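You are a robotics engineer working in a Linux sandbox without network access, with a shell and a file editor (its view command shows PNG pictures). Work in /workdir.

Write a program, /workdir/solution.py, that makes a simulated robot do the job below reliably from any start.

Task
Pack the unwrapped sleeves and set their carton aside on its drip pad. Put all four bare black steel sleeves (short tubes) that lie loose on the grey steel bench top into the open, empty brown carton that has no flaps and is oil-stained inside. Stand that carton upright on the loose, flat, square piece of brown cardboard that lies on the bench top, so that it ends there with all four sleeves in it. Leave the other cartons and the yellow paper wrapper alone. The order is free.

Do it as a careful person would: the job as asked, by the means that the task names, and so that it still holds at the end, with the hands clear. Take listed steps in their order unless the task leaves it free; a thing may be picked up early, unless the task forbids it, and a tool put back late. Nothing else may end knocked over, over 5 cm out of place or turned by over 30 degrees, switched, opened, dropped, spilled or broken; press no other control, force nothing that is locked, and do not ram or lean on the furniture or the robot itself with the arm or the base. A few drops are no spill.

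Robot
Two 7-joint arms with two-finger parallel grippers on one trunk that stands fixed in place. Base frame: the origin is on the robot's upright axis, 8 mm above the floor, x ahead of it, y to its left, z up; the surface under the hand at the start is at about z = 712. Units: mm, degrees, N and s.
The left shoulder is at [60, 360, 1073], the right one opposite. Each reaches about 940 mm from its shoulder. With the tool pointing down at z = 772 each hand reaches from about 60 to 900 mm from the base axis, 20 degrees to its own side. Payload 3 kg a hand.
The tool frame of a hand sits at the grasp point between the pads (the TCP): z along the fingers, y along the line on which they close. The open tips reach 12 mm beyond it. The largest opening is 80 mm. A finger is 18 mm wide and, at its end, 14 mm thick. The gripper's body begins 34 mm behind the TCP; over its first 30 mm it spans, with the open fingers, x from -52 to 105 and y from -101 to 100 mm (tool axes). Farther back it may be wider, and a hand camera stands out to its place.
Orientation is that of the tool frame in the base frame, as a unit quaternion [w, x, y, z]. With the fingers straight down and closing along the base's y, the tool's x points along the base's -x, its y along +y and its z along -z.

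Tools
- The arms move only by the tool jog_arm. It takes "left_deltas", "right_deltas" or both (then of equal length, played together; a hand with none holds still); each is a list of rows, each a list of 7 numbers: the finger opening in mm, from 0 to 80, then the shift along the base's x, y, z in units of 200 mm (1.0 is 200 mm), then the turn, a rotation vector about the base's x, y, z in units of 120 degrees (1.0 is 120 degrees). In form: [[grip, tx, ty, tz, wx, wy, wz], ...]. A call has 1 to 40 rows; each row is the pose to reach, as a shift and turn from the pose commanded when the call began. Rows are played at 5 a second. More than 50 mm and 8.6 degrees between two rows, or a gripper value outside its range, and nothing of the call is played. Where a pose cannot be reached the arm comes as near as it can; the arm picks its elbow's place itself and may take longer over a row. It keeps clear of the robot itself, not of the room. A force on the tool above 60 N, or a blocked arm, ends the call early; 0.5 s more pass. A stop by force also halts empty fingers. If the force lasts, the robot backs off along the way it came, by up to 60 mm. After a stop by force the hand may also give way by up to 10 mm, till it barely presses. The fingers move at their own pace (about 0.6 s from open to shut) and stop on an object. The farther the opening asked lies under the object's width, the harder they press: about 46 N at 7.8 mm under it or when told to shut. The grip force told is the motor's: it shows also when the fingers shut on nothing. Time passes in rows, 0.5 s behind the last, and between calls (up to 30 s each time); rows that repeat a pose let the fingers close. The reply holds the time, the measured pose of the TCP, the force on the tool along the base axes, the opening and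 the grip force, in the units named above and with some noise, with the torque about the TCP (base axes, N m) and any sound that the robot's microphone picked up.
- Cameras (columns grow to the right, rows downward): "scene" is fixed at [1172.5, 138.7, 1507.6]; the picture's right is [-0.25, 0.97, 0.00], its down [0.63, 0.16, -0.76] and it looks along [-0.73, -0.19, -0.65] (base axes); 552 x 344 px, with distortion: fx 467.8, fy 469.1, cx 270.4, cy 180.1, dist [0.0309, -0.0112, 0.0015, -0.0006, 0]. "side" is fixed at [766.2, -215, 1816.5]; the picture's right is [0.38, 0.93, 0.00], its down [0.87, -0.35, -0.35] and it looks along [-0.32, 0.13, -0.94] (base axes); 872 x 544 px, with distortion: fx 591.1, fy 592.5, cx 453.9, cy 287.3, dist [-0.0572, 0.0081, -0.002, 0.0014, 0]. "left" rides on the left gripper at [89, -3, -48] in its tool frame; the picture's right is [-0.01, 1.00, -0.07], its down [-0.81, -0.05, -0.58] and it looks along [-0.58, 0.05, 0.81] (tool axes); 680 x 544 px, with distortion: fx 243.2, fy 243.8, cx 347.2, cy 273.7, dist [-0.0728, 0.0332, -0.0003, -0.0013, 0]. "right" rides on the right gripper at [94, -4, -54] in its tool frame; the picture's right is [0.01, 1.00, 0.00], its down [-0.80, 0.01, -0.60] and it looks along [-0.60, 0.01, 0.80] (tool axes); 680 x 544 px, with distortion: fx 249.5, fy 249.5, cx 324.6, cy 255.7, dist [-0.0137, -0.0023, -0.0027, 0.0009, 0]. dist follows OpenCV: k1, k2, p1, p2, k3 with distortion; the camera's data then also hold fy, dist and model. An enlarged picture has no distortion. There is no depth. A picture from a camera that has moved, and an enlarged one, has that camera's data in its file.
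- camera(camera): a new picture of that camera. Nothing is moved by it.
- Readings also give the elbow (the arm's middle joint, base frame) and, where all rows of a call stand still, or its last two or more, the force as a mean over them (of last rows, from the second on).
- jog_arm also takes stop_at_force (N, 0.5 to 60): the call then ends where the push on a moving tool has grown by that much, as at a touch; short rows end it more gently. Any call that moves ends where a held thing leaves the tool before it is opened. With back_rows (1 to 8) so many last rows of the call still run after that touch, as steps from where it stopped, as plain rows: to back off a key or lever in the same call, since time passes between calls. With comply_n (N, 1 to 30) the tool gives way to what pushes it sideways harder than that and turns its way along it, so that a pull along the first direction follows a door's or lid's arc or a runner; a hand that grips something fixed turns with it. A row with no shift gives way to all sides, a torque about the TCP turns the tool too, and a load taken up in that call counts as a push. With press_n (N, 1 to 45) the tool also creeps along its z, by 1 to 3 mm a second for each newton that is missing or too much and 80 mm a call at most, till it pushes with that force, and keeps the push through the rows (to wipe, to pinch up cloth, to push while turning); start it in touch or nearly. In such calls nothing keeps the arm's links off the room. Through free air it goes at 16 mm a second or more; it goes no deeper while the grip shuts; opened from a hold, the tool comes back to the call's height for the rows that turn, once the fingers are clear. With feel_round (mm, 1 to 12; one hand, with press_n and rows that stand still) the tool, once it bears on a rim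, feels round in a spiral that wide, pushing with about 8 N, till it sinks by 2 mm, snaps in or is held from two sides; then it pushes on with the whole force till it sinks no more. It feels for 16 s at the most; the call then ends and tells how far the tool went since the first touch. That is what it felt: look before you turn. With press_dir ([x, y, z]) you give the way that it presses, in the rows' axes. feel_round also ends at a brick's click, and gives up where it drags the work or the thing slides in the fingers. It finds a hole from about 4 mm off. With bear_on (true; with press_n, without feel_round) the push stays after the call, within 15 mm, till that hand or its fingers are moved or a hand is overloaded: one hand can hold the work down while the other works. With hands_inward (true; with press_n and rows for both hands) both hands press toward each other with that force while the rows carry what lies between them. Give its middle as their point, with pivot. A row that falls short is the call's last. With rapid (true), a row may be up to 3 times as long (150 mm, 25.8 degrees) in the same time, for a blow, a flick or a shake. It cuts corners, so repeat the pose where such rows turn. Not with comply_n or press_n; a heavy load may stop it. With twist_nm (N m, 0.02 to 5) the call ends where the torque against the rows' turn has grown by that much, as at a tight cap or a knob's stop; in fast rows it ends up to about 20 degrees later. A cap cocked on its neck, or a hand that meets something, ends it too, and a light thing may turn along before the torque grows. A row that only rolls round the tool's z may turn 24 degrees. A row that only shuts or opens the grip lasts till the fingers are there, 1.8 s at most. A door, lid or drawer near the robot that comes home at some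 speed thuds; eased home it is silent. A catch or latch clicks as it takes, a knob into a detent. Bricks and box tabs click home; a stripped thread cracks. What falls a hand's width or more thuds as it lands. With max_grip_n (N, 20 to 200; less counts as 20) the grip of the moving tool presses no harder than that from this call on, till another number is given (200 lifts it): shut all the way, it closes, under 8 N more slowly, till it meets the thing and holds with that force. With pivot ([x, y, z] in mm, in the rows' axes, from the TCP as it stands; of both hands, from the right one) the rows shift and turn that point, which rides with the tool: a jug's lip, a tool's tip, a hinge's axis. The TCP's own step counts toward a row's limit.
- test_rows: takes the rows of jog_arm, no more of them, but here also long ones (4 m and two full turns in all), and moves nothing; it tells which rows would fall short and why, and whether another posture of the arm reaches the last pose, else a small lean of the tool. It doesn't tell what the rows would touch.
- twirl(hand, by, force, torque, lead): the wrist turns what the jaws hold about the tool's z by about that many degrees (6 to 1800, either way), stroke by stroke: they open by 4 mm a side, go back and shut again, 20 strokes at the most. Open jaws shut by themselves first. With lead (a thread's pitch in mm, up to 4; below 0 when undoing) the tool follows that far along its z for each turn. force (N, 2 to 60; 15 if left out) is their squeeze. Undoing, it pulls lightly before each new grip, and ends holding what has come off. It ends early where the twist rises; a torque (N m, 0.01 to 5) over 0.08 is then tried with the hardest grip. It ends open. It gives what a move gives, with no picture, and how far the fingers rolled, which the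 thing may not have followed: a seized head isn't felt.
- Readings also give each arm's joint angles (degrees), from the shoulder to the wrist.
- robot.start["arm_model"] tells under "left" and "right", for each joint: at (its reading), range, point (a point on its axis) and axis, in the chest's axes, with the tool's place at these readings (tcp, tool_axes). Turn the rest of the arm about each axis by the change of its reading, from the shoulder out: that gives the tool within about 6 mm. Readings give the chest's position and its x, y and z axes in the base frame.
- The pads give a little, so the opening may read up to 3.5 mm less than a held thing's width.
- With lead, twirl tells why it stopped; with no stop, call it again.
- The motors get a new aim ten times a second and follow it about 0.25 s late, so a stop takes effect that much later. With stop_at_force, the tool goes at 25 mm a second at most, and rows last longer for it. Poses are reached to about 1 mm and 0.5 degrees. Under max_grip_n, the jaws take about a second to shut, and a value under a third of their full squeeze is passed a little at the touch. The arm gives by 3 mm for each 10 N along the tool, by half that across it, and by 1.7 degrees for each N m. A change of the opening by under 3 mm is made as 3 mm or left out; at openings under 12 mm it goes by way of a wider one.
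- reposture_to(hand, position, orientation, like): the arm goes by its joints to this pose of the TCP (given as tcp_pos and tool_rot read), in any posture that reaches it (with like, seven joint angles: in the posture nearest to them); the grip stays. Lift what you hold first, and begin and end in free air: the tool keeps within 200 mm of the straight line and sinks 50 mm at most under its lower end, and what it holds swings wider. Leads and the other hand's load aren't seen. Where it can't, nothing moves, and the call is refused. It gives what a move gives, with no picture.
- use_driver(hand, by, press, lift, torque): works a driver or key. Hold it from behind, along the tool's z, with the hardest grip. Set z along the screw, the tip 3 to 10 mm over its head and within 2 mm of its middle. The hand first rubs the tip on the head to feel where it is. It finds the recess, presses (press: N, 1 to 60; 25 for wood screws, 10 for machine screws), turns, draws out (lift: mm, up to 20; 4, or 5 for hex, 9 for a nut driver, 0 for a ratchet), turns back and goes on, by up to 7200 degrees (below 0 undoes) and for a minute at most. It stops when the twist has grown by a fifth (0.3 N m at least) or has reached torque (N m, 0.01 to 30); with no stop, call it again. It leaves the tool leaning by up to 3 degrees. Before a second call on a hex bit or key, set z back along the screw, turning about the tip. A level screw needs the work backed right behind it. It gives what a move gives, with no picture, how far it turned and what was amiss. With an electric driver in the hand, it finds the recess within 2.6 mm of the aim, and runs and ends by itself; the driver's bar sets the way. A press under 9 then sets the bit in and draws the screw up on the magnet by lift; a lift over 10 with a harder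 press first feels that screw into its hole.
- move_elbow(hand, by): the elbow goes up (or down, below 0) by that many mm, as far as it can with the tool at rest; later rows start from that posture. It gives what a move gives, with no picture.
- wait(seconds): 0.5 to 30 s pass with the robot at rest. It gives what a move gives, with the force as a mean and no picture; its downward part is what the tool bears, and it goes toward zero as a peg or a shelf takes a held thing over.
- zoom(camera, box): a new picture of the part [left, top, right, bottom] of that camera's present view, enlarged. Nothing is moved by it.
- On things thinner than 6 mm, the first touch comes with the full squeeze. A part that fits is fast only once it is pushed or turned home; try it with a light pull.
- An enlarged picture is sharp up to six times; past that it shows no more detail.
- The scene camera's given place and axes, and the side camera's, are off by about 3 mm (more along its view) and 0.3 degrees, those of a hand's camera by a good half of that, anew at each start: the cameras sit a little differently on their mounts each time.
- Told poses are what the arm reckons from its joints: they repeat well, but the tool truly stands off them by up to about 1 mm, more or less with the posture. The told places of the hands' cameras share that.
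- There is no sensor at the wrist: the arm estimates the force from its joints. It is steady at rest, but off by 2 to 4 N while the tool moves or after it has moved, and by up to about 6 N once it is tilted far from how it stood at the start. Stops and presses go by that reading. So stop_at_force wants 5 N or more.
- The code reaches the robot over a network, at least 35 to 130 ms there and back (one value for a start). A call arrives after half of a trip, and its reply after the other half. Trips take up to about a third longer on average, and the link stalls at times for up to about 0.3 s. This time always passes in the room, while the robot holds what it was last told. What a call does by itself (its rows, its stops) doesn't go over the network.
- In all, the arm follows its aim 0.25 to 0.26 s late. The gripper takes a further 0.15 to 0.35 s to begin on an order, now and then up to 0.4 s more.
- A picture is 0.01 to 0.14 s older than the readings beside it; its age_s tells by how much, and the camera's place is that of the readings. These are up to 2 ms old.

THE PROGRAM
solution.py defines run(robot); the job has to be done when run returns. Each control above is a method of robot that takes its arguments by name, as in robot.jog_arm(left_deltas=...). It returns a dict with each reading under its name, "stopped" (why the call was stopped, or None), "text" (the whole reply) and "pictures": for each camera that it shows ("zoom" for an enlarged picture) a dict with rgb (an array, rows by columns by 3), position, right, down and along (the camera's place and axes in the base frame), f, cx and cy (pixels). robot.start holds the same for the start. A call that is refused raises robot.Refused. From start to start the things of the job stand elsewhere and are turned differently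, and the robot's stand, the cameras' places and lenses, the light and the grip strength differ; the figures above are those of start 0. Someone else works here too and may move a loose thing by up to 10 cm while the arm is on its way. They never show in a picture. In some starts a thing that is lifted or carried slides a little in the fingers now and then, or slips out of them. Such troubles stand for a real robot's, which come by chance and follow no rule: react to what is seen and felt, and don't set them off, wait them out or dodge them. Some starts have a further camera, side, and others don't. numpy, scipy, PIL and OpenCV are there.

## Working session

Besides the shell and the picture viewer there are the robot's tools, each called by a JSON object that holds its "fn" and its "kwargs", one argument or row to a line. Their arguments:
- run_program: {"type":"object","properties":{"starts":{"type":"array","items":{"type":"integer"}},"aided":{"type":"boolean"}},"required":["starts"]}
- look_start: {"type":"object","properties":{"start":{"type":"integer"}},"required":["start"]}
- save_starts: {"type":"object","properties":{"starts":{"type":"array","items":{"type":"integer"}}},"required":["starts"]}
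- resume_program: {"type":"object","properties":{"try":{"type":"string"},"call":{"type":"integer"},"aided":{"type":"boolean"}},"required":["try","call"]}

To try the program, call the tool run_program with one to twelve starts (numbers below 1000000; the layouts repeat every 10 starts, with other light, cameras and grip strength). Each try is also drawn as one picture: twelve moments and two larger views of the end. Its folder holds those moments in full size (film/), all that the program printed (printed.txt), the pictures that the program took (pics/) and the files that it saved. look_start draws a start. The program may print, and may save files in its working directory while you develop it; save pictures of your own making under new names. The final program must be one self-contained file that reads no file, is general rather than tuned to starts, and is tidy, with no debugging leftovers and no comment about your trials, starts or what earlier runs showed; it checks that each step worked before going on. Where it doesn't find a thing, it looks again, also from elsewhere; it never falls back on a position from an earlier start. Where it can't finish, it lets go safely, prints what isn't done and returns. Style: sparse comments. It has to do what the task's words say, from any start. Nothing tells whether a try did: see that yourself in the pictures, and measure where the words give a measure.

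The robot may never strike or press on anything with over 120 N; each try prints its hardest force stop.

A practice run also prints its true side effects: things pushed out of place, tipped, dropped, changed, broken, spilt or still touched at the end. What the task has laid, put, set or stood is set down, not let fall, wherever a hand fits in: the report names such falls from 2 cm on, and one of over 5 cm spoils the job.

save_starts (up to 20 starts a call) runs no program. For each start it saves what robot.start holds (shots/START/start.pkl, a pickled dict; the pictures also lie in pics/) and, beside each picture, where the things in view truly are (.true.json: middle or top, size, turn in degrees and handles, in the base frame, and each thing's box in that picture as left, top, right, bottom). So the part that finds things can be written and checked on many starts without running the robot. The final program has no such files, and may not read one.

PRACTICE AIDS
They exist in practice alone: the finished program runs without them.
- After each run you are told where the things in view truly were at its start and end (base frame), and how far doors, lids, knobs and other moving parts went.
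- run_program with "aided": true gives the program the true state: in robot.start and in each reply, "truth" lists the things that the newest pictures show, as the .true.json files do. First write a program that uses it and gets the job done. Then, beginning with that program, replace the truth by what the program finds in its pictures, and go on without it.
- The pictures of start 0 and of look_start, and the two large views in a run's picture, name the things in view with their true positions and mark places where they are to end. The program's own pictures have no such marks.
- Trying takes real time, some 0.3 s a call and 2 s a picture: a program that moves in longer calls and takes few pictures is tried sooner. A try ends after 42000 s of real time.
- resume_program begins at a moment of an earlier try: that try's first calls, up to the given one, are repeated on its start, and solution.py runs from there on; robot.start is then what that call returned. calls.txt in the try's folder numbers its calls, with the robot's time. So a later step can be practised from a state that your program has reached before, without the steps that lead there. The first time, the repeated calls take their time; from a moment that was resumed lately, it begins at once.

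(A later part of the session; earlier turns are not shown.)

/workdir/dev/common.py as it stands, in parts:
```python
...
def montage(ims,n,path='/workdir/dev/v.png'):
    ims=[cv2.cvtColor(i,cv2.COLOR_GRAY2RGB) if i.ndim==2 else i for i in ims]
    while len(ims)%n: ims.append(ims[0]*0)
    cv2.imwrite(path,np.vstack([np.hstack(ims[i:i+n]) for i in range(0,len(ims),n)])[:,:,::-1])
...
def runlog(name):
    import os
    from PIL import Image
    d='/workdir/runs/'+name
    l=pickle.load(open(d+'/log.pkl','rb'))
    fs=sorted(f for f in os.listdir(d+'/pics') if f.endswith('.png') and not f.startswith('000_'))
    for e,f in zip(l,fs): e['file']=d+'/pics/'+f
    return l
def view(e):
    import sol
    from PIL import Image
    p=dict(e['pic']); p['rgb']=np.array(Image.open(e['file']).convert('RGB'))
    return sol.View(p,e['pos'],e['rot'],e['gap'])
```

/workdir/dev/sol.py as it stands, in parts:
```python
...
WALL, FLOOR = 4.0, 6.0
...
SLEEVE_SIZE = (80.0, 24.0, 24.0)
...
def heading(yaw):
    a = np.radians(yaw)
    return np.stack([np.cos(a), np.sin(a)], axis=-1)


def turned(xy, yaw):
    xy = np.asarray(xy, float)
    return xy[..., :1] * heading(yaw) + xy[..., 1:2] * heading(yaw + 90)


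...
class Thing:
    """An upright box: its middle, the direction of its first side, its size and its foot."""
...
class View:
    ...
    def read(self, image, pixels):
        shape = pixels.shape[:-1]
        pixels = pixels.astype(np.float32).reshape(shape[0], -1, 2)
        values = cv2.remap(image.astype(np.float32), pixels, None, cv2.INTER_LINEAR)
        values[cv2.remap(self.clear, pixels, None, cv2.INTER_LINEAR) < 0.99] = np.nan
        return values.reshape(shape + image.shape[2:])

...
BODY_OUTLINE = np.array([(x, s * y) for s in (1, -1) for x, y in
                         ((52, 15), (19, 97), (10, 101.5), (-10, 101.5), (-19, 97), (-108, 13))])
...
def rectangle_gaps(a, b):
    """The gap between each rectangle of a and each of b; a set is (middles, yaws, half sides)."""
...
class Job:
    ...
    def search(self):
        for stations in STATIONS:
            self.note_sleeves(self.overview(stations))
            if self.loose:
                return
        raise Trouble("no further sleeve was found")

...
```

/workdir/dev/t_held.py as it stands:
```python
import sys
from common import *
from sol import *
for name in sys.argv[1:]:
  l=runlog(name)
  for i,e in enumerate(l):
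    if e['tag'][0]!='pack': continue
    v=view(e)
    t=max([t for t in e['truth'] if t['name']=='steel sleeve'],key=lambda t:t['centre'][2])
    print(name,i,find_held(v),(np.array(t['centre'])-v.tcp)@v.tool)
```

{"fn": "run_program", "kwargs": {
  "starts": [31,32,33,34,35,36,37,38,39],
  "aided": true
}}

```text
start 31: the program ran to its end; ended at 532 s after 240 calls; force stops 0; side effects: none; picture: runs/007_start31/film.png
truly, at the start (base frame, mm): steel sleeve middle [580.0, 196.0, 739.0], turned 1.0 degrees; empty carton middle [592.0, -12.0, 785.0], turned 112.0 degrees; steel sleeve middle [458.0, 370.0, 739.0], turned -123.0 degrees; steel sleeve middle [726.0, 361.0, 739.0], turned 147.0 degrees; steel sleeve middle [570.0, 431.0, 739.0], turned -175.0 degrees; cardboard pad middle [690.0, -348.0, 730.0], turned 176.0 degrees; flapped carton near flap middle [825.0, 0.0, 821.0], turned to 186.0 degrees (shut 0.0, open 186.0)
truly, at the end (base frame, mm): steel sleeve middle [653.0, -322.0, 750.0], turned 131.0 degrees; empty carton middle [691.0, -350.0, 790.0], turned 86.0 degrees; steel sleeve middle [718.0, -305.0, 750.0], turned -124.0 degrees; steel sleeve middle [686.0, -401.0, 750.0], turned -94.0 degrees; steel sleeve middle [735.0, -373.0, 750.0], turned 136.0 degrees; cardboard pad middle [690.0, -350.0, 730.0], turned 176.0 degrees
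truly, parts that move: flapped carton near flap turns from 0 (shut) to 186 (open) degrees: 186 at the start, 186 to 186 on the way, 186 at the end; flapped carton left flap turns from 0 (shut) to 130 (open) degrees: 130 at the start, 130 to 130 on the way, 130 at the end; flapped carton right flap turns from 0 (shut) to 178 (open) degrees: 178 at the start, 178 to 178 on the way, 178 at the end; lined carton right flap turns from 0 (shut) to 256 (open) degrees: 256 at the start, 256 to 256 on the way, 256 at the end
Done: the carton stands on its pad with all four sleeves in it.

start 32: the program ran to its end; ended at 391 s after 178 calls; force stops 0; side effects: none; picture: runs/007_start32/film.png
truly, at the start (base frame, mm): steel sleeve middle [571.0, 101.0, 733.0], turned 95.0 degrees; empty carton middle [533.0, -107.0, 779.0], turned -4.0 degrees; steel sleeve middle [657.0, 370.0, 733.0], turned 23.0 degrees; steel sleeve middle [667.0, 142.0, 733.0], turned -172.0 degrees; steel sleeve middle [571.0, 290.0, 733.0], turned -169.0 degrees; cardboard pad middle [482.0, -372.0, 724.0], turned -114.0 degrees; flapped carton near flap middle [801.0, -67.0, 815.0], turned to 186.0 degrees (shut 0.0, open 186.0); flapped carton right flap middle [943.0, -192.0, 828.0], turned to 178.0 degrees (shut 0.0, open 178.0); crumpled plastic bag middle [956.0, -91.0, 843.0]
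truly, at the end (base frame, mm): steel sleeve middle [481.0, -423.0, 744.0], turned -74.0 degrees; empty carton middle [481.0, -371.0, 784.0], turned -24.0 degrees; steel sleeve middle [435.0, -355.0, 744.0], turned 157.0 degrees; steel sleeve middle [526.0, -387.0, 744.0], turned 157.0 degrees; steel sleeve middle [478.0, -323.0, 744.0], turned -73.0 degrees; cardboard pad middle [483.0, -373.0, 724.0], turned -114.0 degrees
truly, parts that move: flapped carton near flap turns from 0 (shut) to 186 (open) degrees: 186 at the start, 186 to 186 on the way, 186 at the end; flapped carton right flap turns from 0 (shut) to 178 (open) degrees: 178 at the start, 178 to 178 on the way, 178 at the end; flapped carton left flap turns from 0 (shut) to 130 (open) degrees: 130 at the start, 130 to 130 on the way, 130 at the end
Done: the carton stands on its pad with all four sleeves in it.

start 33: the program ran to its end; ended at 339 s after 159 calls; force stops 0; side effects: none; picture: runs/007_start33/film.png
truly, at the start (base frame, mm): steel sleeve middle [386.0, 306.0, 732.0], turned -166.0 degrees; empty carton middle [408.0, -39.0, 777.0], turned 93.0 degrees; steel sleeve middle [508.0, 398.0, 732.0], turned 105.0 degrees; steel sleeve middle [550.0, 125.0, 732.0], turned 104.0 degrees; steel sleeve middle [586.0, 325.0, 732.0], turned 131.0 degrees; cardboard pad middle [409.0, -395.0, 722.0], turned 34.0 degrees; flapped carton near flap middle [744.0, -31.0, 814.0], turned to 186.0 degrees (shut 0.0, open 186.0); crumpled plastic bag middle [897.0, -60.0, 842.0]; flapped carton right flap middle [882.0, -161.0, 827.0], turned to 178.0 degrees (shut 0.0, open 178.0); flapped carton left flap middle [903.0, 53.0, 848.0], turned to 130.0 degrees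 (shut 0.0, open 130.0); flapped carton middle [893.0, -46.0, 770.0], turned -96.0 degrees
truly, at the end (base frame, mm): steel sleeve middle [455.0, -423.0, 743.0], turned 154.0 degrees; empty carton middle [411.0, -396.0, 782.0], turned 124.0 degrees; steel sleeve middle [377.0, -362.0, 743.0], turned 145.0 degrees; steel sleeve middle [396.0, -438.0, 743.0], turned -100.0 degrees; steel sleeve middle [437.0, -352.0, 743.0], turned 74.0 degrees; cardboard pad middle [409.0, -394.0, 722.0], turned 35.0 degrees
truly, parts that move: flapped carton near flap turns from 0 (shut) to 186 (open) degrees: 186 at the start, 186 to 186 on the way, 186 at the end; flapped carton right flap turns from 0 (shut) to 178 (open) degrees: 178 at the start, 178 to 178 on the way, 178 at the end; flapped carton left flap turns from 0 (shut) to 130 (open) degrees: 130 at the start, 130 to 130 on the way, 130 at the end
Done: the carton stands on its pad with all four sleeves in it.

start 34: the program ran to its end; ended at 362 s after 164 calls; force stops 0; side effects: none; picture: runs/007_start34/film.png
truly, at the start (base frame, mm): steel sleeve middle [615.0, 131.0, 727.0], turned 135.0 degrees; empty carton middle [427.0, -66.0, 772.0], turned -103.0 degrees; steel sleeve middle [309.0, 278.0, 727.0], turned -94.0 degrees; steel sleeve middle [463.0, 398.0, 727.0], turned -26.0 degrees; steel sleeve middle [526.0, 476.0, 727.0], turned -114.0 degrees; cardboard pad middle [519.0, -369.0, 717.0], turned 97.0 degrees; flapped carton near flap middle [742.0, 26.0, 809.0], turned to 186.0 degrees (shut 0.0, open 186.0)
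truly, at the end (base frame, mm): steel sleeve middle [534.0, -321.0, 738.0], turned -123.0 degrees; empty carton middle [519.0, -370.0, 777.0], turned -173.0 degrees; steel sleeve middle [536.0, -416.0, 738.0], turned 137.0 degrees; steel sleeve middle [568.0, -369.0, 738.0], turned -173.0 degrees; steel sleeve middle [471.0, -364.0, 738.0], turned -13.0 degrees; cardboard pad middle [519.0, -369.0, 717.0], turned 97.0 degrees
truly, parts that move: flapped carton near flap turns from 0 (shut) to 186 (open) degrees: 186 at the start, 186 to 186 on the way, 186 at the end; flapped carton left flap turns from 0 (shut) to 130 (open) degrees: 130 at the start, 130 to 130 on the way, 130 at the end; flapped carton right flap turns from 0 (shut) to 178 (open) degrees: 178 at the start, 178 to 178 on the way, 178 at the end
Done: the carton stands on its pad with all four sleeves in it.

start 35: the program ran to its end; ended at 341 s after 157 calls; force stops 0; side effects: none; picture: runs/007_start35/film.png
truly, at the start (base frame, mm): steel sleeve middle [399.0, -128.0, 722.0], turned 89.0 degrees; empty carton middle [598.0, -148.0, 768.0], turned -18.0 degrees; steel sleeve middle [540.0, 370.0, 722.0], turned -149.0 degrees; steel sleeve middle [554.0, 241.0, 722.0], turned -84.0 degrees; steel sleeve middle [654.0, 85.0, 722.0], turned 148.0 degrees; cardboard pad middle [583.0, -419.0, 713.0], turned 164.0 degrees; flapped carton near flap middle [789.0, -130.0, 804.0], turned to 186.0 degrees (shut 0.0, open 186.0); flapped carton right flap middle [916.0, -271.0, 817.0], turned to 178.0 degrees (shut 0.0, open 178.0)
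truly, at the end (base frame, mm): steel sleeve middle [628.0, -451.0, 734.0], turned -57.0 degrees; empty carton middle [589.0, -417.0, 773.0], turned 74.0 degrees; steel sleeve middle [609.0, -369.0, 734.0], turned 73.0 degrees; steel sleeve middle [551.0, -381.0, 734.0], turned -57.0 degrees; steel sleeve middle [571.0, -464.0, 734.0], turned 74.0 degrees; cardboard pad middle [583.0, -419.0, 713.0], turned 164.0 degrees
truly, parts that move: flapped carton near flap turns from 0 (shut) to 186 (open) degrees: 186 at the start, 186 to 186.1 on the way, 186.1 at the end; flapped carton right flap turns from 0 (shut) to 178 (open) degrees: 178 at the start, 178 to 178 on the way, 178 at the end; flapped carton left flap turns from 0 (shut) to 130 (open) degrees: 130 at the start, 130 to 130 on the way, 130 at the end
Done: the carton stands on its pad with all four sleeves in it.

start 36: the program ran to its end; ended at 386 s after 182 calls; force stops 0; side effects: none; picture: runs/007_start36/film.png
truly, at the start (base frame, mm): steel sleeve middle [404.0, 179.0, 736.0], turned -170.0 degrees; empty carton middle [558.0, -43.0, 781.0], turned -49.0 degrees; steel sleeve middle [701.0, 361.0, 736.0], turned 125.0 degrees; steel sleeve middle [650.0, 240.0, 736.0], turned 145.0 degrees; steel sleeve middle [530.0, 476.0, 736.0], turned -96.0 degrees; cardboard pad middle [598.0, -367.0, 726.0], turned 26.0 degrees; flapped carton near flap middle [801.0, 8.0, 817.0], turned to 186.0 degrees (shut 0.0, open 186.0)
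truly, at the end (base frame, mm): steel sleeve middle [557.0, -401.0, 747.0], turned 66.0 degrees; empty carton middle [596.0, -369.0, 786.0], turned -64.0 degrees; steel sleeve middle [631.0, -332.0, 747.0], turned 66.0 degrees; steel sleeve middle [611.0, -415.0, 747.0], turned -63.0 degrees; steel sleeve middle [580.0, -324.0, 747.0], turned -69.0 degrees; cardboard pad middle [599.0, -368.0, 726.0], turned 26.0 degrees
truly, parts that move: flapped carton near flap turns from 0 (shut) to 186 (open) degrees: 186 at the start, 186 to 186 on the way, 186 at the end; flapped carton left flap turns from 0 (shut) to 130 (open) degrees: 130 at the start, 130 to 130 on the way, 130 at the end; flapped carton right flap turns from 0 (shut) to 178 (open) degrees: 178 at the start, 178 to 178 on the way, 178 at the end
Done: the carton stands on its pad with all four sleeves in it.

start 37: the program ran to its end; ended at 396 s after 182 calls; force stops 0; side effects: none; picture: runs/007_start37/film.png
truly, at the start (base frame, mm): steel sleeve middle [375.0, 369.0, 727.0], turned 97.0 degrees; empty carton middle [512.0, -47.0, 773.0], turned 156.0 degrees; steel sleeve middle [628.0, 287.0, 727.0], turned 21.0 degrees; steel sleeve middle [355.0, 181.0, 727.0], turned -161.0 degrees; steel sleeve middle [639.0, 378.0, 727.0], turned -40.0 degrees; cardboard pad middle [493.0, -372.0, 718.0], turned -31.0 degrees
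truly, at the end (base frame, mm): steel sleeve middle [444.0, -366.0, 738.0], turned -171.0 degrees; empty carton middle [495.0, -373.0, 778.0], turned -121.0 degrees; steel sleeve middle [516.0, -332.0, 738.0], turned -116.0 degrees; steel sleeve middle [544.0, -382.0, 738.0], turned -171.0 degrees; steel sleeve middle [475.0, -417.0, 738.0], turned 69.0 degrees; cardboard pad middle [494.0, -371.0, 718.0], turned -30.0 degrees
truly, parts that move: flapped carton near flap turns from 0 (shut) to 186 (open) degrees: 186 at the start, 186 to 186 on the way, 186 at the end; flapped carton left flap turns from 0 (shut) to 130 (open) degrees: 130 at the start, 130 to 130 on the way, 130 at the end; flapped carton right flap turns from 0 (shut) to 178 (open) degrees: 178 at the start, 178 to 178 on the way, 178 at the end
Done: the carton stands on its pad with all four sleeves in it.

start 38: the program ran to its end; ended at 387 s after 175 calls; force stops 0; side effects: none; picture: runs/007_start38/film.png
truly, at the start (base frame, mm): steel sleeve middle [351.0, -48.0, 725.0], turned -172.0 degrees; empty carton middle [536.0, -99.0, 770.0], turned 5.0 degrees; steel sleeve middle [453.0, 286.0, 725.0], turned -172.0 degrees; steel sleeve middle [665.0, 319.0, 725.0], turned 10.0 degrees; steel sleeve middle [405.0, 118.0, 725.0], turned -142.0 degrees; cardboard pad middle [638.0, -442.0, 715.0], turned -126.0 degrees; flapped carton near flap middle [748.0, -92.0, 806.0], turned to 186.0 degrees (shut 0.0, open 186.0); flapped carton right flap middle [882.0, -225.0, 819.0], turned to 178.0 degrees (shut 0.0, open 178.0); crumpled plastic bag middle [901.0, -125.0, 835.0]
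truly, at the end (base frame, mm): steel sleeve middle [607.0, -416.0, 736.0], turned 112.0 degrees; empty carton middle [638.0, -442.0, 775.0], turned -36.0 degrees; steel sleeve middle [656.0, -491.0, 735.0], turned 116.0 degrees; steel sleeve middle [684.0, -459.0, 735.0], turned -60.0 degrees; steel sleeve middle [670.0, -402.0, 736.0], turned -172.0 degrees; cardboard pad middle [638.0, -443.0, 715.0], turned -126.0 degrees
truly, parts that move: flapped carton near flap turns from 0 (shut) to 186 (open) degrees: 186 at the start, 186 to 186 on the way, 186 at the end; flapped carton right flap turns from 0 (shut) to 178 (open) degrees: 178 at the start, 178 to 178 on the way, 178 at the end; flapped carton left flap turns from 0 (shut) to 130 (open) degrees: 130 at the start, 130 to 130 on the way, 130 at the end; lined carton right flap turns from 0 (shut) to 256 (open) degrees: 256 at the start, 256 to 256 on the way, 256 at the end
Done: the carton stands on its pad with all four sleeves in it.

start 39: the program ran to its end; ended at 314 s after 141 calls; force stops 0; side effects: none; picture: runs/007_start39/film.png
truly, at the start (base frame, mm): steel sleeve middle [469.0, 193.0, 741.0], turned 71.0 degrees; empty carton middle [606.0, -186.0, 786.0], turned -5.0 degrees; steel sleeve middle [447.0, 313.0, 741.0], turned 11.0 degrees; steel sleeve middle [693.0, 272.0, 741.0], turned -2.0 degrees; steel sleeve middle [617.0, -4.0, 741.0], turned 138.0 degrees; cardboard pad middle [484.0, -468.0, 731.0], turned -165.0 degrees; flapped carton near flap middle [796.0, -101.0, 822.0], turned to 186.0 degrees (shut 0.0, open 186.0)
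truly, at the end (base frame, mm): steel sleeve middle [526.0, -443.0, 752.0], turned 54.0 degrees; empty carton middle [485.0, -469.0, 791.0], turned -75.0 degrees; steel sleeve middle [473.0, -425.0, 752.0], turned 120.0 degrees; steel sleeve middle [436.0, -463.0, 752.0], turned 155.0 degrees; steel sleeve middle [475.0, -520.0, 752.0], turned 74.0 degrees; cardboard pad middle [484.0, -468.0, 731.0], turned -165.0 degrees
truly, parts that move: flapped carton near flap turns from 0 (shut) to 186 (open) degrees: 186 at the start, 186 to 186 on the way, 186 at the end; flapped carton left flap turns from 0 (shut) to 130 (open) degrees: 130 at the start, 130 to 130 on the way, 130 at the end; flapped carton right flap turns from 0 (shut) to 178 (open) degrees: 178 at the start, 178 to 178 on the way, 178 at the end
Done: the carton stands on its pad with all four sleeves in it.
```

```bash
cd /workdir/dev; cat > odd.py <<'EOF'
import sys,re,glob
for pat in sys.argv[1:]:
  for d in sorted(glob.glob('/workdir/runs/'+pat)):
    L=open(d+'/trace.txt').read().split('\n')
    print('==',d.split('/')[-1],'relays',sum(' lay_out' in x for x in L),'carries',sum('plan_carry' in x for x in L),L[-2])
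    for x in L:
        m=re.search(r'touch_down .*-> (-?[\d.]+)',x)
        g=re.search(r'plan_grasp.*\|(-?\d+),(-?\d+),.* c(-?\d+)',x)
        if ('False' in x and 'plan_grasp' not in x) or any(k in x for k in (' lost',' JOG',' TEST',' search',' scout','match_pad','[None','!!')) or (m and abs(float(m.group(1)))>4) or (g and (int(g.group(2)) or int(g.group(3))<19)):
            print('  ',x[:230])
EOF
python odd.py '007*'
```

```text
== 007_start31 relays 3 carries 2 cpu 79
   40    JOG c19 ['move_carton', 'work'] stopped in row 1 (right hand): the force on the tool changed by as much as was asked; the  []
   147 plan_grasp  -> [G(l P(751,348,739|112,-12,0) d25 o69 c24) False] 
   154   pic17 c69 l scout
   158   pic18 c71 l scout
   158 scout [ <730,362,148 z726>] -> None 
   158    TEST left hand would fall short: row 7, 8, 9 (row 7: joint 7 at its end (1 is at the shoulder); short by 0.0 mm and 4.0 degrees; another posture of the arm reaches the last pose)
   158 plan_grasp  -> [G(l P(751,348,739|96,-12,0) d25 o80 c28) False] 
   179 pick  -> False 
   192 plan_grasp  -> [G(l P(755,385,740|-72,50,0) d-25 o69 c6) False] 
   200   pic23 c91 l scout
   204   pic24 c93 l scout
   204 scout [ <734,400,144 z726>] -> None 
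   204 plan_grasp  -> [G(l P(755,385,740|-72,50,0) d-25 o69 c6) False] 
   228 touch_down [l 740.27] -> 17.13 
   245 examine [ <596,-11,-118 z726> r 62.18] -> False 
   257 examine [ <295,-245,35 z726> r 215.00] -> False 
   436 examine [ <335,688,100 z726> l 100.00] -> False 
   468 search  -> None 
== 007_start32 relays 3 carries 1 cpu 52
== 007_start33 relays 2 carries 1 cpu 47
   108 touch_down [r 744.77] -> 4.73 
== 007_start34 relays 2 carries 1 cpu 49
   260 plan_grasp  -> [G(l P(526,475,732|50,-12,0) d0 o57 c29) False] 
   271   pic24 c120 l scout
   274   pic25 c122 l scout
   274 scout [ <526,475,68 z719>] -> None 
   274 plan_grasp  -> [G(l P(517,452,733|-112,20,0) d-25 o50 c27) False] 
== 007_start35 relays 1 carries 2 cpu 45
   135 touch_down [r 735.47] -> 6.53 
   234 touch_down [r 735.47] -> 4.13 
== 007_start36 relays 3 carries 1 cpu 52
   201 plan_grasp  -> [G(l P(715,339,740|-56,35,0) d-25 o50 c26) False] 
   208   pic20 c98 l scout
   212   pic21 c100 l scout
   212 scout [ <702,360,124 z725>] -> None 
   212 plan_grasp  -> [G(l P(715,339,739|-56,20,0) d-25 o50 c27) False] 
== 007_start37 relays 3 carries 1 cpu 53
   141 touch_down [l 725.36] -> 5.34 
   222 touch_down [l 725.36] -> 4.94 
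   287 plan_grasp  -> [G(l P(660,360,728|-58,20,0) d-25 o57 c28) False] 
   295   pic26 c138 l scout
   298   pic27 c140 l scout
   298 scout [ <641,376,140 z713>] -> None 
   298 plan_grasp  -> [G(l P(660,360,728|-58,20,0) d-25 o57 c28) False] 
   321 touch_down [l 727.71] -> 4.29 
   367 touch_down [r 737.86] -> 4.44 
== 007_start38 relays 1 carries 2 cpu 58
   46    JOG c22 ['move_carton', 'work'] stopped in row 5 (right hand): the held thing left the tool; the commanded pose is now the ['stopped in row 5 (right hand): the held thing left the tool; the commanded pose is now the measured
   177 touch_down [r 739.40] -> 4.60 
   248 plan_grasp  -> [G(l P(642,311,729|12,-12,0) d25 o50 c26) False] 
   257   pic25 c116 l scout
   260   pic26 c118 l scout
   260 scout [ <666,316,12 z715>] -> None 
   260 plan_grasp  -> [G(l P(642,311,729|12,-12,0) d25 o50 c27) False] 
   324 touch_down [r 739.40] -> 19.60 
   344 touch_down [r 739.40] -> 19.80 
   364 touch_down [r 739.40] -> 19.50 
== 007_start39 relays 1 carries 1 cpu 44
```

```bash
cd /workdir/runs; sed -n '7,22p' 007_start31/trace.txt | cut -c1-220; echo ...; awk '$1>=140 && $1<=260' 007_start31/trace.txt | cut -c1-200; awk '$1>=466 && $1<=480' 007_start31/trace.txt | cut -c1-200
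```

```text
29 find_box  -> <593,-14,112 z725> 
29 find_box  -> <691,-349,86 z726> 
29 find_sleeves  -> [[0.69 <580,192,0 z726>] [0.69 <728,358,150 z726>] [0.65 <570,428,5 z726>] [0.57 <458,370,55 z726>] [0.36 <295,-245,35 z726>] [0.31 <335,688,100 z726>]] 
29 survey  -> None [<593,-14,112 z726> [196.22 224.95 114.46] <691,-349,86 z726>]
29 plan_carry  -> [[[ 592.6  -14.1    0. ] [ 592.6  -54.1    0. ] [ 651.5 -230.9    0. ] [ 690.7 -348.9  -25.9] [ 690.7 -348.9  -25.9]] 0 90.00] 
37   pic6 c17 r move_carton
37 refit_carton  -> True <594,-12,112 z726>
40    JOG c19 ['move_carton', 'work'] stopped in row 1 (right hand): the force on the tool changed by as much as was asked; the  []
50   pic7 c23 r corner_views e(527,-76,785,113,t0)
56   pic8 c25 r corner_views
56 find_box  -> <527,-76,113 z724> 
56 refit_carton  -> True <527,-76,113 z726>
56 inspect  -> None [<527,-76,113 z726> [196.22 224.95 114.46] <691,-349,86 z726>]
56 plan_carry  -> [[[ 526.6  -76.4    0. ] [ 526.6  -76.4    0. ] [ 625.  -239.9    0. ] [ 690.7 -348.9  -27.1] [ 690.7 -348.9  -27.1]] 0 90.00] 
60   pic9 c28 r move_carton
60 refit_carton  -> True <528,-75,113 z726>
...
147   pic16 c66 l examine
147 find_sleeves  -> [[0.90 <730,362,148 z726>]] 
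147 examine [ <730,362,148 z726> l -30.00] -> True 
147 plan_grasp  -> [G(l P(751,348,739|112,-12,0) d25 o69 c24) False] 
154   pic17 c69 l scout
158   pic18 c71 l scout
158 scout [ <730,362,148 z726>] -> None 
158    TEST left hand would fall short: row 7, 8, 9 (row 7: joint 7 at its end (1 is at the shoulder); short by 0.0 mm and 4.0 degrees; another posture of the arm reaches the last pose)
158 plan_grasp  -> [G(l P(751,348,739|96,-12,0) d25 o80 c28) False] 
166   pic19 c76 l pick
166 find_sleeves  -> [[0.56 <720,360,140 z726>]] 
173 touch_down [l 739.27] -> 1.83 
179 pick  -> False 
179 choose_slot  -> S(P(706,-328,845|56,0,0) d25) 
184   pic20 c84 l examine s(732,400,739,143,t54)
184 find_sleeves  -> [[0.83 <734,400,144 z726>]] 
188   pic21 c86 l examine
188 find_sleeves  -> [[0.86 <734,400,144 z726>] [0.76 <572,432,4 z726>]] 
192   pic22 c88 l examine
192 find_sleeves  -> [[0.84 <734,400,144 z726>]] 
192 examine [ <734,400,144 z726> l -32.00] -> True 
192 plan_grasp  -> [G(l P(755,385,740|-72,50,0) d-25 o69 c6) False] 
200   pic23 c91 l scout
204   pic24 c93 l scout
204 scout [ <734,400,144 z726>] -> None 
204 plan_grasp  -> [G(l P(755,385,740|-72,50,0) d-25 o69 c6) False] 
212   pic25 c97 l pick
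212 find_sleeves  -> [[0.82 <732,400,142 z726>]] 
218 touch_down [l 740.27] -> 1.83 
220 pick  -> True 
228 touch_down [l 740.27] -> 17.13 
231 lay_out  -> None 
231 choose_slot  -> S(P(706,-328,845|56,0,0) d25) 
241   pic26 c109 r examine s(585,-32,767,82,t90)
241 find_sleeves  -> [[0.55 <389,-53,92 z726>]] 
245   pic27 c111 r examine
245 find_sleeves  -> [[0.53 <384,-60,94 z726>] [0.45 <580,-48,70 z726>]] 
245 examine [ <596,-11,-118 z726> r 62.18] -> False 
245 choose_slot  -> S(P(706,-328,845|56,0,0) d25) 
252   pic28 c113 r examine
252 find_sleeves  -> [[0.45 <398,-368,92 z726>]] 
257   pic29 c115 r examine
257 find_sleeves  -> [[0.43 <337,-140,76 z726>]] 
257 examine [ <295,-245,35 z726> r 215.00] -> False 
257 choose_slot  -> S(P(706,-328,845|56,0,0) d25) 
468   pic49 c213 r overview
468 find_sleeves  -> [[0.63 <542,-72,80 z726>] [0.39 <300,-238,40 z726>] [0.31 <322,-660,95 z726>] [0.31 <335,695,95 z726>]] 
468 search  -> None 
468 choose_slot  -> S(P(682,-384,845|-114,0,0) d12) 
474   pic50 c215 r examine
474 find_sleeves  -> [[0.85 <542,-74,80 z726>] [0.42 <388,-92,94 z726>] [0.42 <360,-100,2 z726>]] 
474 examine [ <542,-74,80 z726> r 80.00] -> True 
474 plan_grasp  -> [G(r P(540,-85,738|80,0,0) d12 o50 c50) True] 
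479   pic51 c219 r pick
479 find_sleeves  -> [[0.86 <542,-74,80 z726>]] 
```

```bash
cd /workdir/runs; sed -n '10,26p' 007_start38/trace.txt | cut -c1-220; echo ...; awk '$1>=305' 007_start38/trace.txt | cut -c1-200; echo; sed -n '1p;10,26p' 007_start35/trace.txt | cut -c1-220
```

```text
28 survey  -> None [<535,-98,5 z715> [192.65 226.07 115.51] <636,-440,144 z715>]
28 plan_carry  -> [[[ 535.4  -98.4    0. ] [ 495.4 -167.7    0. ] [ 579.8 -331.3    0. ] [ 636.1 -440.4  -40.4] [ 636.1 -440.4  -40.4]] 180 -90.00] 
36   pic6 c17 r move_carton
36 refit_carton  -> True <535,-98,5 z715>
46    JOG c22 ['move_carton', 'work'] stopped in row 5 (right hand): the held thing left the tool; the commanded pose is now the ['stopped in row 5 (right hand): the held thing left the tool; the commanded pose is now th
53   pic7 c26 r corner_views e(505,-83,770,10,t0)
59   pic8 c28 r corner_views
59 find_box  -> <504,-82,10 z714> 
59 refit_carton  -> True <504,-82,10 z715>
59 inspect  -> None [<504,-82,10 z715> [192.65 226.07 115.51] <636,-440,144 z715>]
59 plan_carry  -> [[[ 504.   -82.     0. ] [ 504.  -122.     0. ] [ 636.1 -440.4    0. ] [ 636.1 -440.4  -45.9] [ 636.1 -440.4  -45.9]] 180 -90.00] 
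62   pic9 c31 r move_carton
62 refit_carton  -> True <503,-82,11 z715>
79 touch_down [r 811.41] -> -0.61 
87   pic10 c42 r corner_views e(638,-442,775,-36,t0) c(638,-443,715,-126,t0)
93   pic11 c44 r corner_views
93 refit_carton  -> True <637,-442,-36 z720>
...
306 touch_down [r 726.90] -> -2.20 
308 pick  -> True 
313   pic30 c145 r pack s(654,-471,934,-70,t0)
313 find_held  -> [0.90 23.00 [17. -2.  1.]] 
313 refit_carton  -> True <636,-442,-36 z720>
313 choose_slot  -> S(P(659,-440,835|-71,0,0) d25) 
324 touch_down [r 739.40] -> 19.60 
328   pic31 c153 r pack s(607,-416,736,112,t20) s(658,-490,735,114,t0) s(652,-470,933,-71,t0) s(671,-411,736,-170,t15)
328 find_held  -> [0.90 22.00 [18.  -2.   1.5]] 
328 refit_carton  -> True <636,-442,-36 z720>
328 find_packed  -> [<608,-417,112 z726> <670,-410,10 z726> <655,-487,114 z726>] 
328 choose_slot  -> S(P(659,-440,835|-71,0,0) d25) 
344 touch_down [r 739.40] -> 19.80 
348   pic32 c161 r pack s(659,-490,735,114,t0) s(652,-471,933,-71,t0)
348 find_held  -> [0.91 22.00 [18.  -2.   1.5]] 
348 refit_carton  -> True <636,-442,-36 z720>
348 find_packed  -> [<608,-418,112 z726> <670,-410,10 z726> <657,-488,114 z726>] 
348 choose_slot  -> S(P(659,-440,835|-71,0,0) d25) 
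364 touch_down [r 739.40] -> 19.50 
370   pic33 c170 r look_inside s(656,-491,735,116,t0) s(684,-459,735,-60,t100) s(670,-402,736,-172,t52)
370 refit_carton  -> True <637,-443,-36 z720>
370 find_packed  -> [<608,-417,112 z726> <682,-459,118 z726> <655,-491,114 z726> <669,-402,8 z726>] 
370 pack  -> True 
378   pic34 c172 r corner_views
383   pic35 c174 r corner_views
383 refit_carton  -> True <638,-441,-36 z720>
383 inspect  -> None [<638,-441,-36 z720> [192.65 226.07 115.51] <636,-440,144 z715>]
cpu 58

4   pic0 c3 l overview s(399,-128,722,89,t0) e(598,-148,768,-18,t0) s(540,370,722,-149,t0) s(554,241,722,-84,t0) s(654,85,722,148,t0) c(583,-419,713,164,t0)
28 survey  -> None [<599,-148,162 z711> [197.93 224.75 110.53] <587,-416,74 z711>]
28 plan_carry  -> [[[ 599.3 -147.6    0. ] [ 559.3 -147.6    0. ] [ 559.3 -147.6    0. ] [ 586.6 -416.2   91.4] [ 586.6 -416.2   91.4]] 0 -90.00] 
37   pic6 c17 r move_carton
37 refit_carton  -> True <600,-151,162 z711>
55 touch_down [r 802.50] -> -0.30 
60   pic7 c28 r corner_views e(525,-398,773,72,t0)
65   pic8 c30 r corner_views
65 find_box  -> <522,-397,72 z716> 
65 refit_carton  -> True <522,-397,252 z716>
65 inspect  -> None [<522,-397,252 z716> [197.93 224.75 110.53] <587,-416,74 z711>]
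65 plan_carry  -> [[[ 522.2 -396.8    0. ] [ 522.2 -396.8    0. ] [ 522.2 -396.8    0. ] [ 586.6 -416.2    1.6] [ 586.6 -416.2    1.6]] 0 -270.00] 
69   pic9 c33 r move_carton
69 refit_carton  -> True <523,-399,252 z716>
83 touch_down [r 802.50] -> 0.40 
91   pic10 c44 r corner_views e(589,-417,773,74,t0)
97   pic11 c46 r corner_views
97 refit_carton  -> True <590,-418,253 z716>
```

```bash
cd /workdir/runs; grep -E "choose_slot|find_packed|find_held|plan_grasp|look_inside" 007_start38/trace.txt | cut -c1-160 | head -26; cd ../dev; python t_held.py 007_start3{1,3,5,7,8} | sed 's/np.float..//g; s/array//'
```

```text
93 choose_slot  -> S(P(611,-438,835|114,0,0) d25) 
98 plan_grasp  -> [G(r P(373,-44,727|192,0,0) d25 o50 c48) True] 
118 find_held  -> [0.77 20.00 [20.  -1.5 -1.5]] 
118 choose_slot  -> S(P(613,-438,835|114,0,0) d25) 
137   pic15 c66 r look_inside s(607,-416,735,112,t20)
137 find_packed  -> [<607,-415,112 z726>] 
137 choose_slot  -> S(P(649,-420,835|9,0,0) d25) 
144 plan_grasp  -> [G(r P(386,103,727|38,0,0) d25 o50 c50) True] 
165 find_held  -> [0.86 22.00 [18. -1. -1.]] 
165 choose_slot  -> S(P(649,-420,835|10,0,0) d25) 
184   pic19 c88 r look_inside s(672,-416,736,-170,t0)
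184 find_packed  -> [<608,-415,112 z726> <672,-414,10 z726>] 
184 choose_slot  -> S(P(650,-466,835|-66,0,0) d25) 
194 plan_grasp  -> [G(r P(429,282,727|8,0,0) d25 o50 c50) True] 
216 find_held  -> [0.91 25.00 [15.  -0.5 -1. ]] 
216 choose_slot  -> S(P(648,-466,835|-66,0,0) d25) 
236   pic23 c110 r look_inside s(658,-491,735,114,t0)
236 find_packed  -> [<608,-417,112 z726> <657,-490,114 z726> <671,-416,10 z726>] 
236 choose_slot  -> S(P(660,-440,835|-71,0,0) d25) 
248 plan_grasp  -> [G(l P(642,311,729|12,-12,0) d25 o50 c26) False] 
260 plan_grasp  -> [G(l P(642,311,729|12,-12,0) d25 o50 c27) False] 
286 choose_slot  -> S(P(660,-440,835|-71,0,0) d25) 
294 plan_grasp  -> [G(r P(510,-77,727|-76,0,0) d25 o50 c50) True] 
313 find_held  -> [0.90 23.00 [17. -2.  1.]] 
313 choose_slot  -> S(P(659,-440,835|-71,0,0) d25) 
328 find_held  -> [0.90 22.00 [18.  -2.   1.5]] 
007_start31 14 ((0.85110503), (24.0), ([16. ,  0.5,  4. ])) [-26.57  -0.01   2.12]
007_start31 34 ((0.74623007), (25.0), ([15. ,  0.5,  5. ])) [-26.01   0.68   2.12]
007_start31 40 ((0.9060371), (24.0), ([16. ,  0. ,  4.5])) [-24.3    0.16   1.12]
007_start31 52 ((0.89986914), (14.0), ([26.,  0.,  5.])) [-13.44  -0.01   2.12]
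007_start33 11 ((0.9424307), (24.0), ([16.,  1.,  0.])) [-23.52   0.61   3.82]
007_start33 15 ((0.9038615), (24.0), ([16. ,  0.5,  0. ])) [-23.8   -0.38   1.82]
007_start33 21 ((0.7443886), (25.0), ([15. ,  0.5,  1.5])) [-23.49  -0.85   1.82]
007_start33 27 ((0.86448306), (12.0), ([28.,  1.,  1.])) [-12.47   0.07   2.82]
007_start35 14 ((0.92242175), (26.0), ([14. , -1.5,  3. ])) [-27.55   0.59   5.5 ]
007_start35 18 ((0.82868403), (12.0), ([28., -2.,  3.])) [-13.76  -0.56   1.5 ]
007_start35 22 ((0.8642616), (25.0), ([15. , -0.5,  1.5])) [-27.52   0.91   4.5 ]
007_start35 28 ((0.7636714), (15.0), ([25. , -0.5,  4. ])) [-15.88   1.66   4.5 ]
007_start37 11 ((0.8557625), (23.0), ([17. , -1.5,  2.5])) [-22.39   0.01   4.84]
007_start37 17 ((0.82249165), (11.0), ([29., -1.,  5.])) [-9.23  0.8   2.84]
007_start37 23 ((0.87150615), (25.0), ([15., -1.,  2.])) [-24.95   0.35   4.84]
007_start37 31 ((0.8903802), (12.0), ([28. , -1.5,  5.5])) [-11.43  -0.9    4.84]
007_start38 14 ((0.7650246), (20.0), ([20. , -1.5, -1.5])) [-20.55  -0.42   4.41]
007_start38 18 ((0.8610372), (22.0), ([18., -1., -1.])) [-23.59  -0.77   6.41]
007_start38 22 ((0.9100731), (25.0), ([15. , -0.5, -1. ])) [-25.9    0.02   5.41]
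007_start38 30 ((0.89515686), (23.0), ([17., -2.,  1.])) [-22.37  -0.41   1.41]
007_start38 31 ((0.90452194), (22.0), ([18. , -2. ,  1.5])) [-22.02  -1.37   2.41]
007_start38 32 ((0.90842533), (22.0), ([18. , -2. ,  1.5])) [-22.35  -1.1    2.41]
```

```bash
cd /workdir/runs/007_start31; ls film; sed -n '97,108p' calls.txt | cut -c1-200; cd /workdir/dev; python -c "
from common import *
l=runlog('007_start31')
montage([view(l[i]).rgb.astype(np.uint8) for i in (16,19,25,26)],2)
"
```

```text
00_0s.png
01_33s.png
02_56s.png
03_85s.png
04_108s.png
05_143s.png
06_175s.png
07_227s.png
08_288s.png
09_359s.png
10_432s.png
11_532s.png
97 211.9 s camera
98 216.2 s jog_arm
99 217.9 s jog_arm
100 218.7 s jog_arm
101 220.5 s jog_arm
102 220.6 s test_rows
103 227.0 s jog_arm
104 228.4 s jog_arm
105 229.8 s jog_arm
106 231.0 s jog_arm
107 237.1 s jog_arm
108 240.9 s jog_arm
```

View /workdir/dev/v.png

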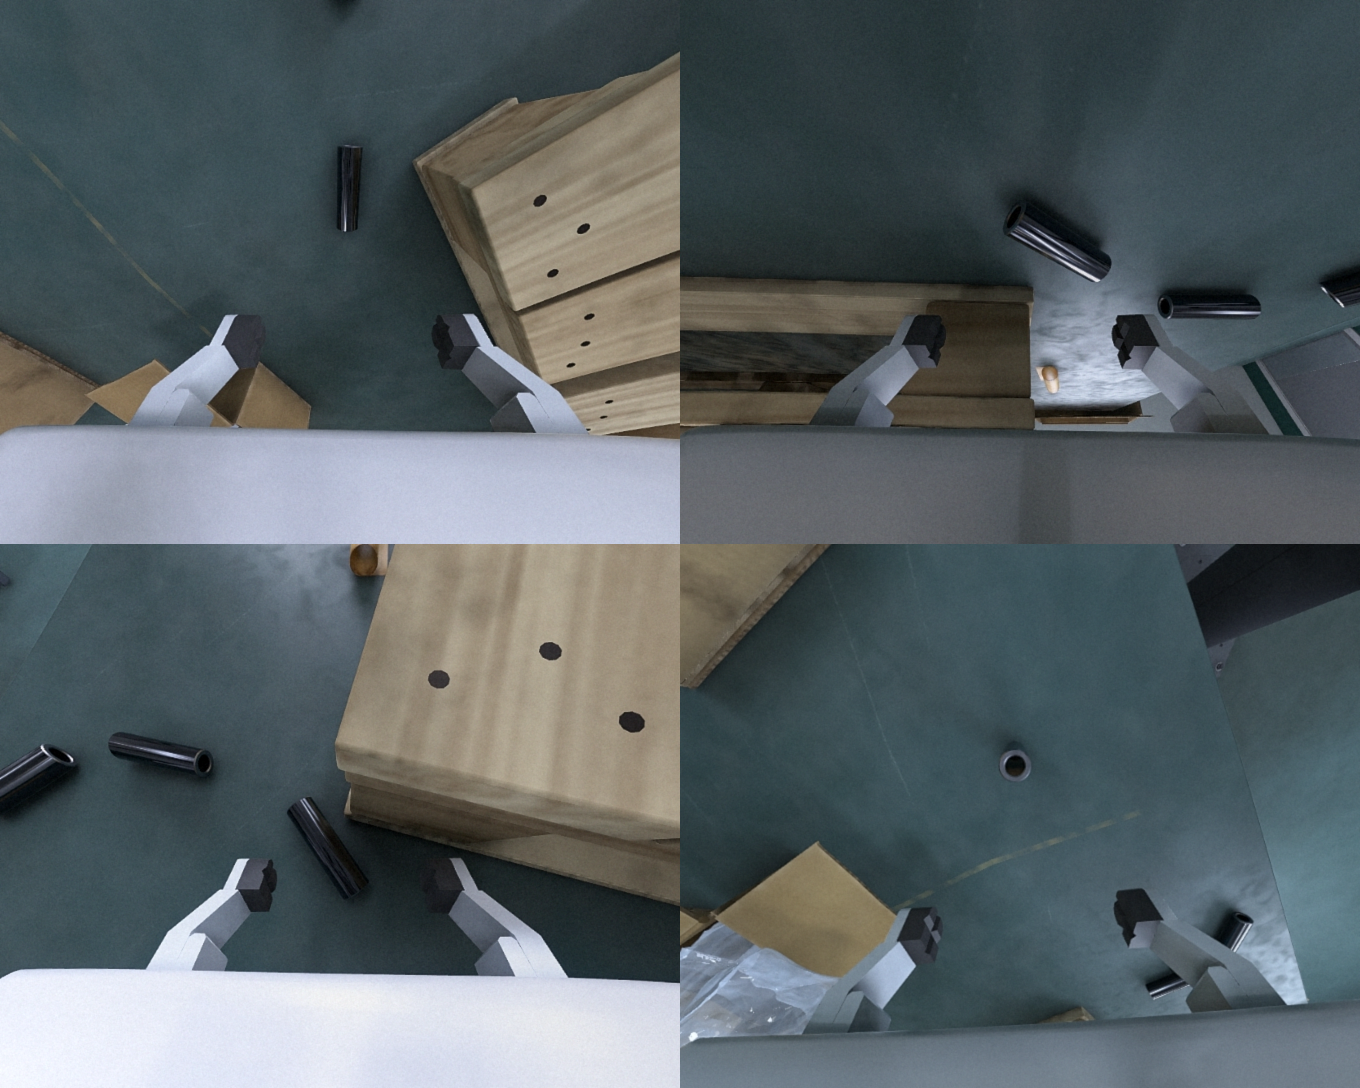

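```bash
cd /workdir/dev; cat > t_slot.py <<'EOF'
from common import *
import sol,time
from sol import *
def slots(carton,offsets,margin,mid):
    out=[]
    for angle,offset in itertools.product(range(0,360,5),offsets):
        held=Thing(np.array([offset,0.]),0.,SLEEVE_SIZE,0.)
        outline=turned(np.vstack([BODY_OUTLINE,held.outline(0)]),angle)
        room=carton.half-WALL-margin
        low,high=-room-outline.min(0),room-outline.max(0)
        if (high-low).min()>6:
            for xy in itertools.product(*[np.linspace(a,b,mid) for a,b in zip(low,high)]): out.append((*xy,angle,offset,(high-low).min()))
    return np.array(out)
for size,offs,margin,mid in [((194,225),(25,12),3.5,2),((198,228),(25,12),3.5,2),((198,228),(25,18,12),3.5,2),((198,228),(25,18,12),3.5,3),((198,228),(28,20,14),3.5,2),((198,228),(22,),3.5,2),((198,228),(25,),3.5,2),((198,228),(18,),3.5,2)]:
    c=Thing(np.zeros(2),0.,(*size,115),0)
    S=slots(c,offs,margin,mid); half=np.array([40.,12])
    ly=(S[:,:2]+S[:,3:4]*heading(S[:,2]),S[:,2],half)
    g=np.minimum(rectangle_gaps(ly,ly),rectangle_gaps(ly,(S[:,:2],S[:,2],np.array([9.,28.5]))))
    best=None
    for gap in range(0,30):
        F=(g>=gap); ok=None
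        for i in range(len(S)//2):
            f=np.flatnonzero(F[i]); A=F[np.ix_(f,f)].astype(np.float32); M=(A@A)*A
            if M.any():
                j,l=np.argwhere(M)[0]; k=np.flatnonzero(A[j]*A[:,l])[0]; ok=[i,f[j],f[k],f[l]]; break
        if ok is None: break
        best=(gap,S[ok].round().astype(int).tolist())
    print(size,offs,margin,mid,best)
EOF
python t_slot.py; grep -h "survey  ->" ../runs/007*/trace.txt | cut -c1-120
```

```text
(194, 225) (25, 12) 3.5 2 (0, [[13, 18, 40, 25, 11], [-13, -18, 220, 25, 11], [25, -11, 330, 25, 14], [-25, 11, 150, 25, 14]])
(198, 228) (25, 12) 3.5 2 (6, [[-5, 30, 50, 25, 10], [40, 5, 0, 12, 10], [5, -30, 230, 25, 10], [-40, -5, 180, 12, 10]])
(198, 228) (25, 18, 12) 3.5 2 (7, [[33, 10, 25, 18, 21], [-5, 30, 130, 25, 10], [5, -30, 230, 25, 10], [-38, -5, 175, 12, 9]])
(198, 228) (25, 18, 12) 3.5 3 (8, [[0, 30, 50, 25, 10], [33, 0, 335, 18, 21], [5, -30, 230, 25, 10], [-40, -5, 180, 12, 10]])
(198, 228) (28, 20, 14) 3.5 2 (7, [[24, -5, 0, 28, 7], [5, 30, 130, 28, 10], [-5, -30, 230, 28, 10], [-38, 5, 180, 14, 10]])
(198, 228) (22,) 3.5 2 (3, [[29, 8, 20, 22, 15], [-5, 30, 130, 22, 10], [5, -30, 230, 22, 10], [-30, -10, 155, 22, 18]])
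(198, 228) (25,) 3.5 2 (5, [[26, -5, 0, 25, 10], [5, 30, 130, 25, 10], [-27, 13, 210, 25, 18], [-5, -30, 230, 25, 10]])
(198, 228) (18,) 3.5 2 (0, [[32, 6, 15, 18, 12], [-5, 30, 130, 18, 10], [-5, -30, 230, 18, 10], [-33, -5, 175, 18, 9]])
29 survey  -> None [<593,-14,112 z726> [196.22 224.95 114.46] <691,-349,86 z726>]
31 survey  -> None [<532,-107,176 z721> [198.18 226.08 110.75] <480,-373,156 z721>]
30 survey  -> None [<408,-39,93 z720> [196.66 222.92 113.55] <410,-396,125 z720>]
32 survey  -> None [<426,-68,77 z719> [197.20 225.80 114.99] <519,-371,7 z719>]
28 survey  -> None [<599,-148,162 z711> [197.93 224.75 110.53] <587,-416,74 z711>]
28 survey  -> None [<558,-43,131 z725> [195.32 225.93 113.00] <598,-368,116 z725>]
30 survey  -> None [<513,-47,157 z713> [194.63 224.97 116.48] <493,-373,59 z713>]
28 survey  -> None [<535,-98,5 z715> [192.65 226.07 115.51] <636,-440,144 z715>]
28 survey  -> None [<606,-186,176 z728> [195.02 223.72 112.79] <485,-467,105 z728>]
```

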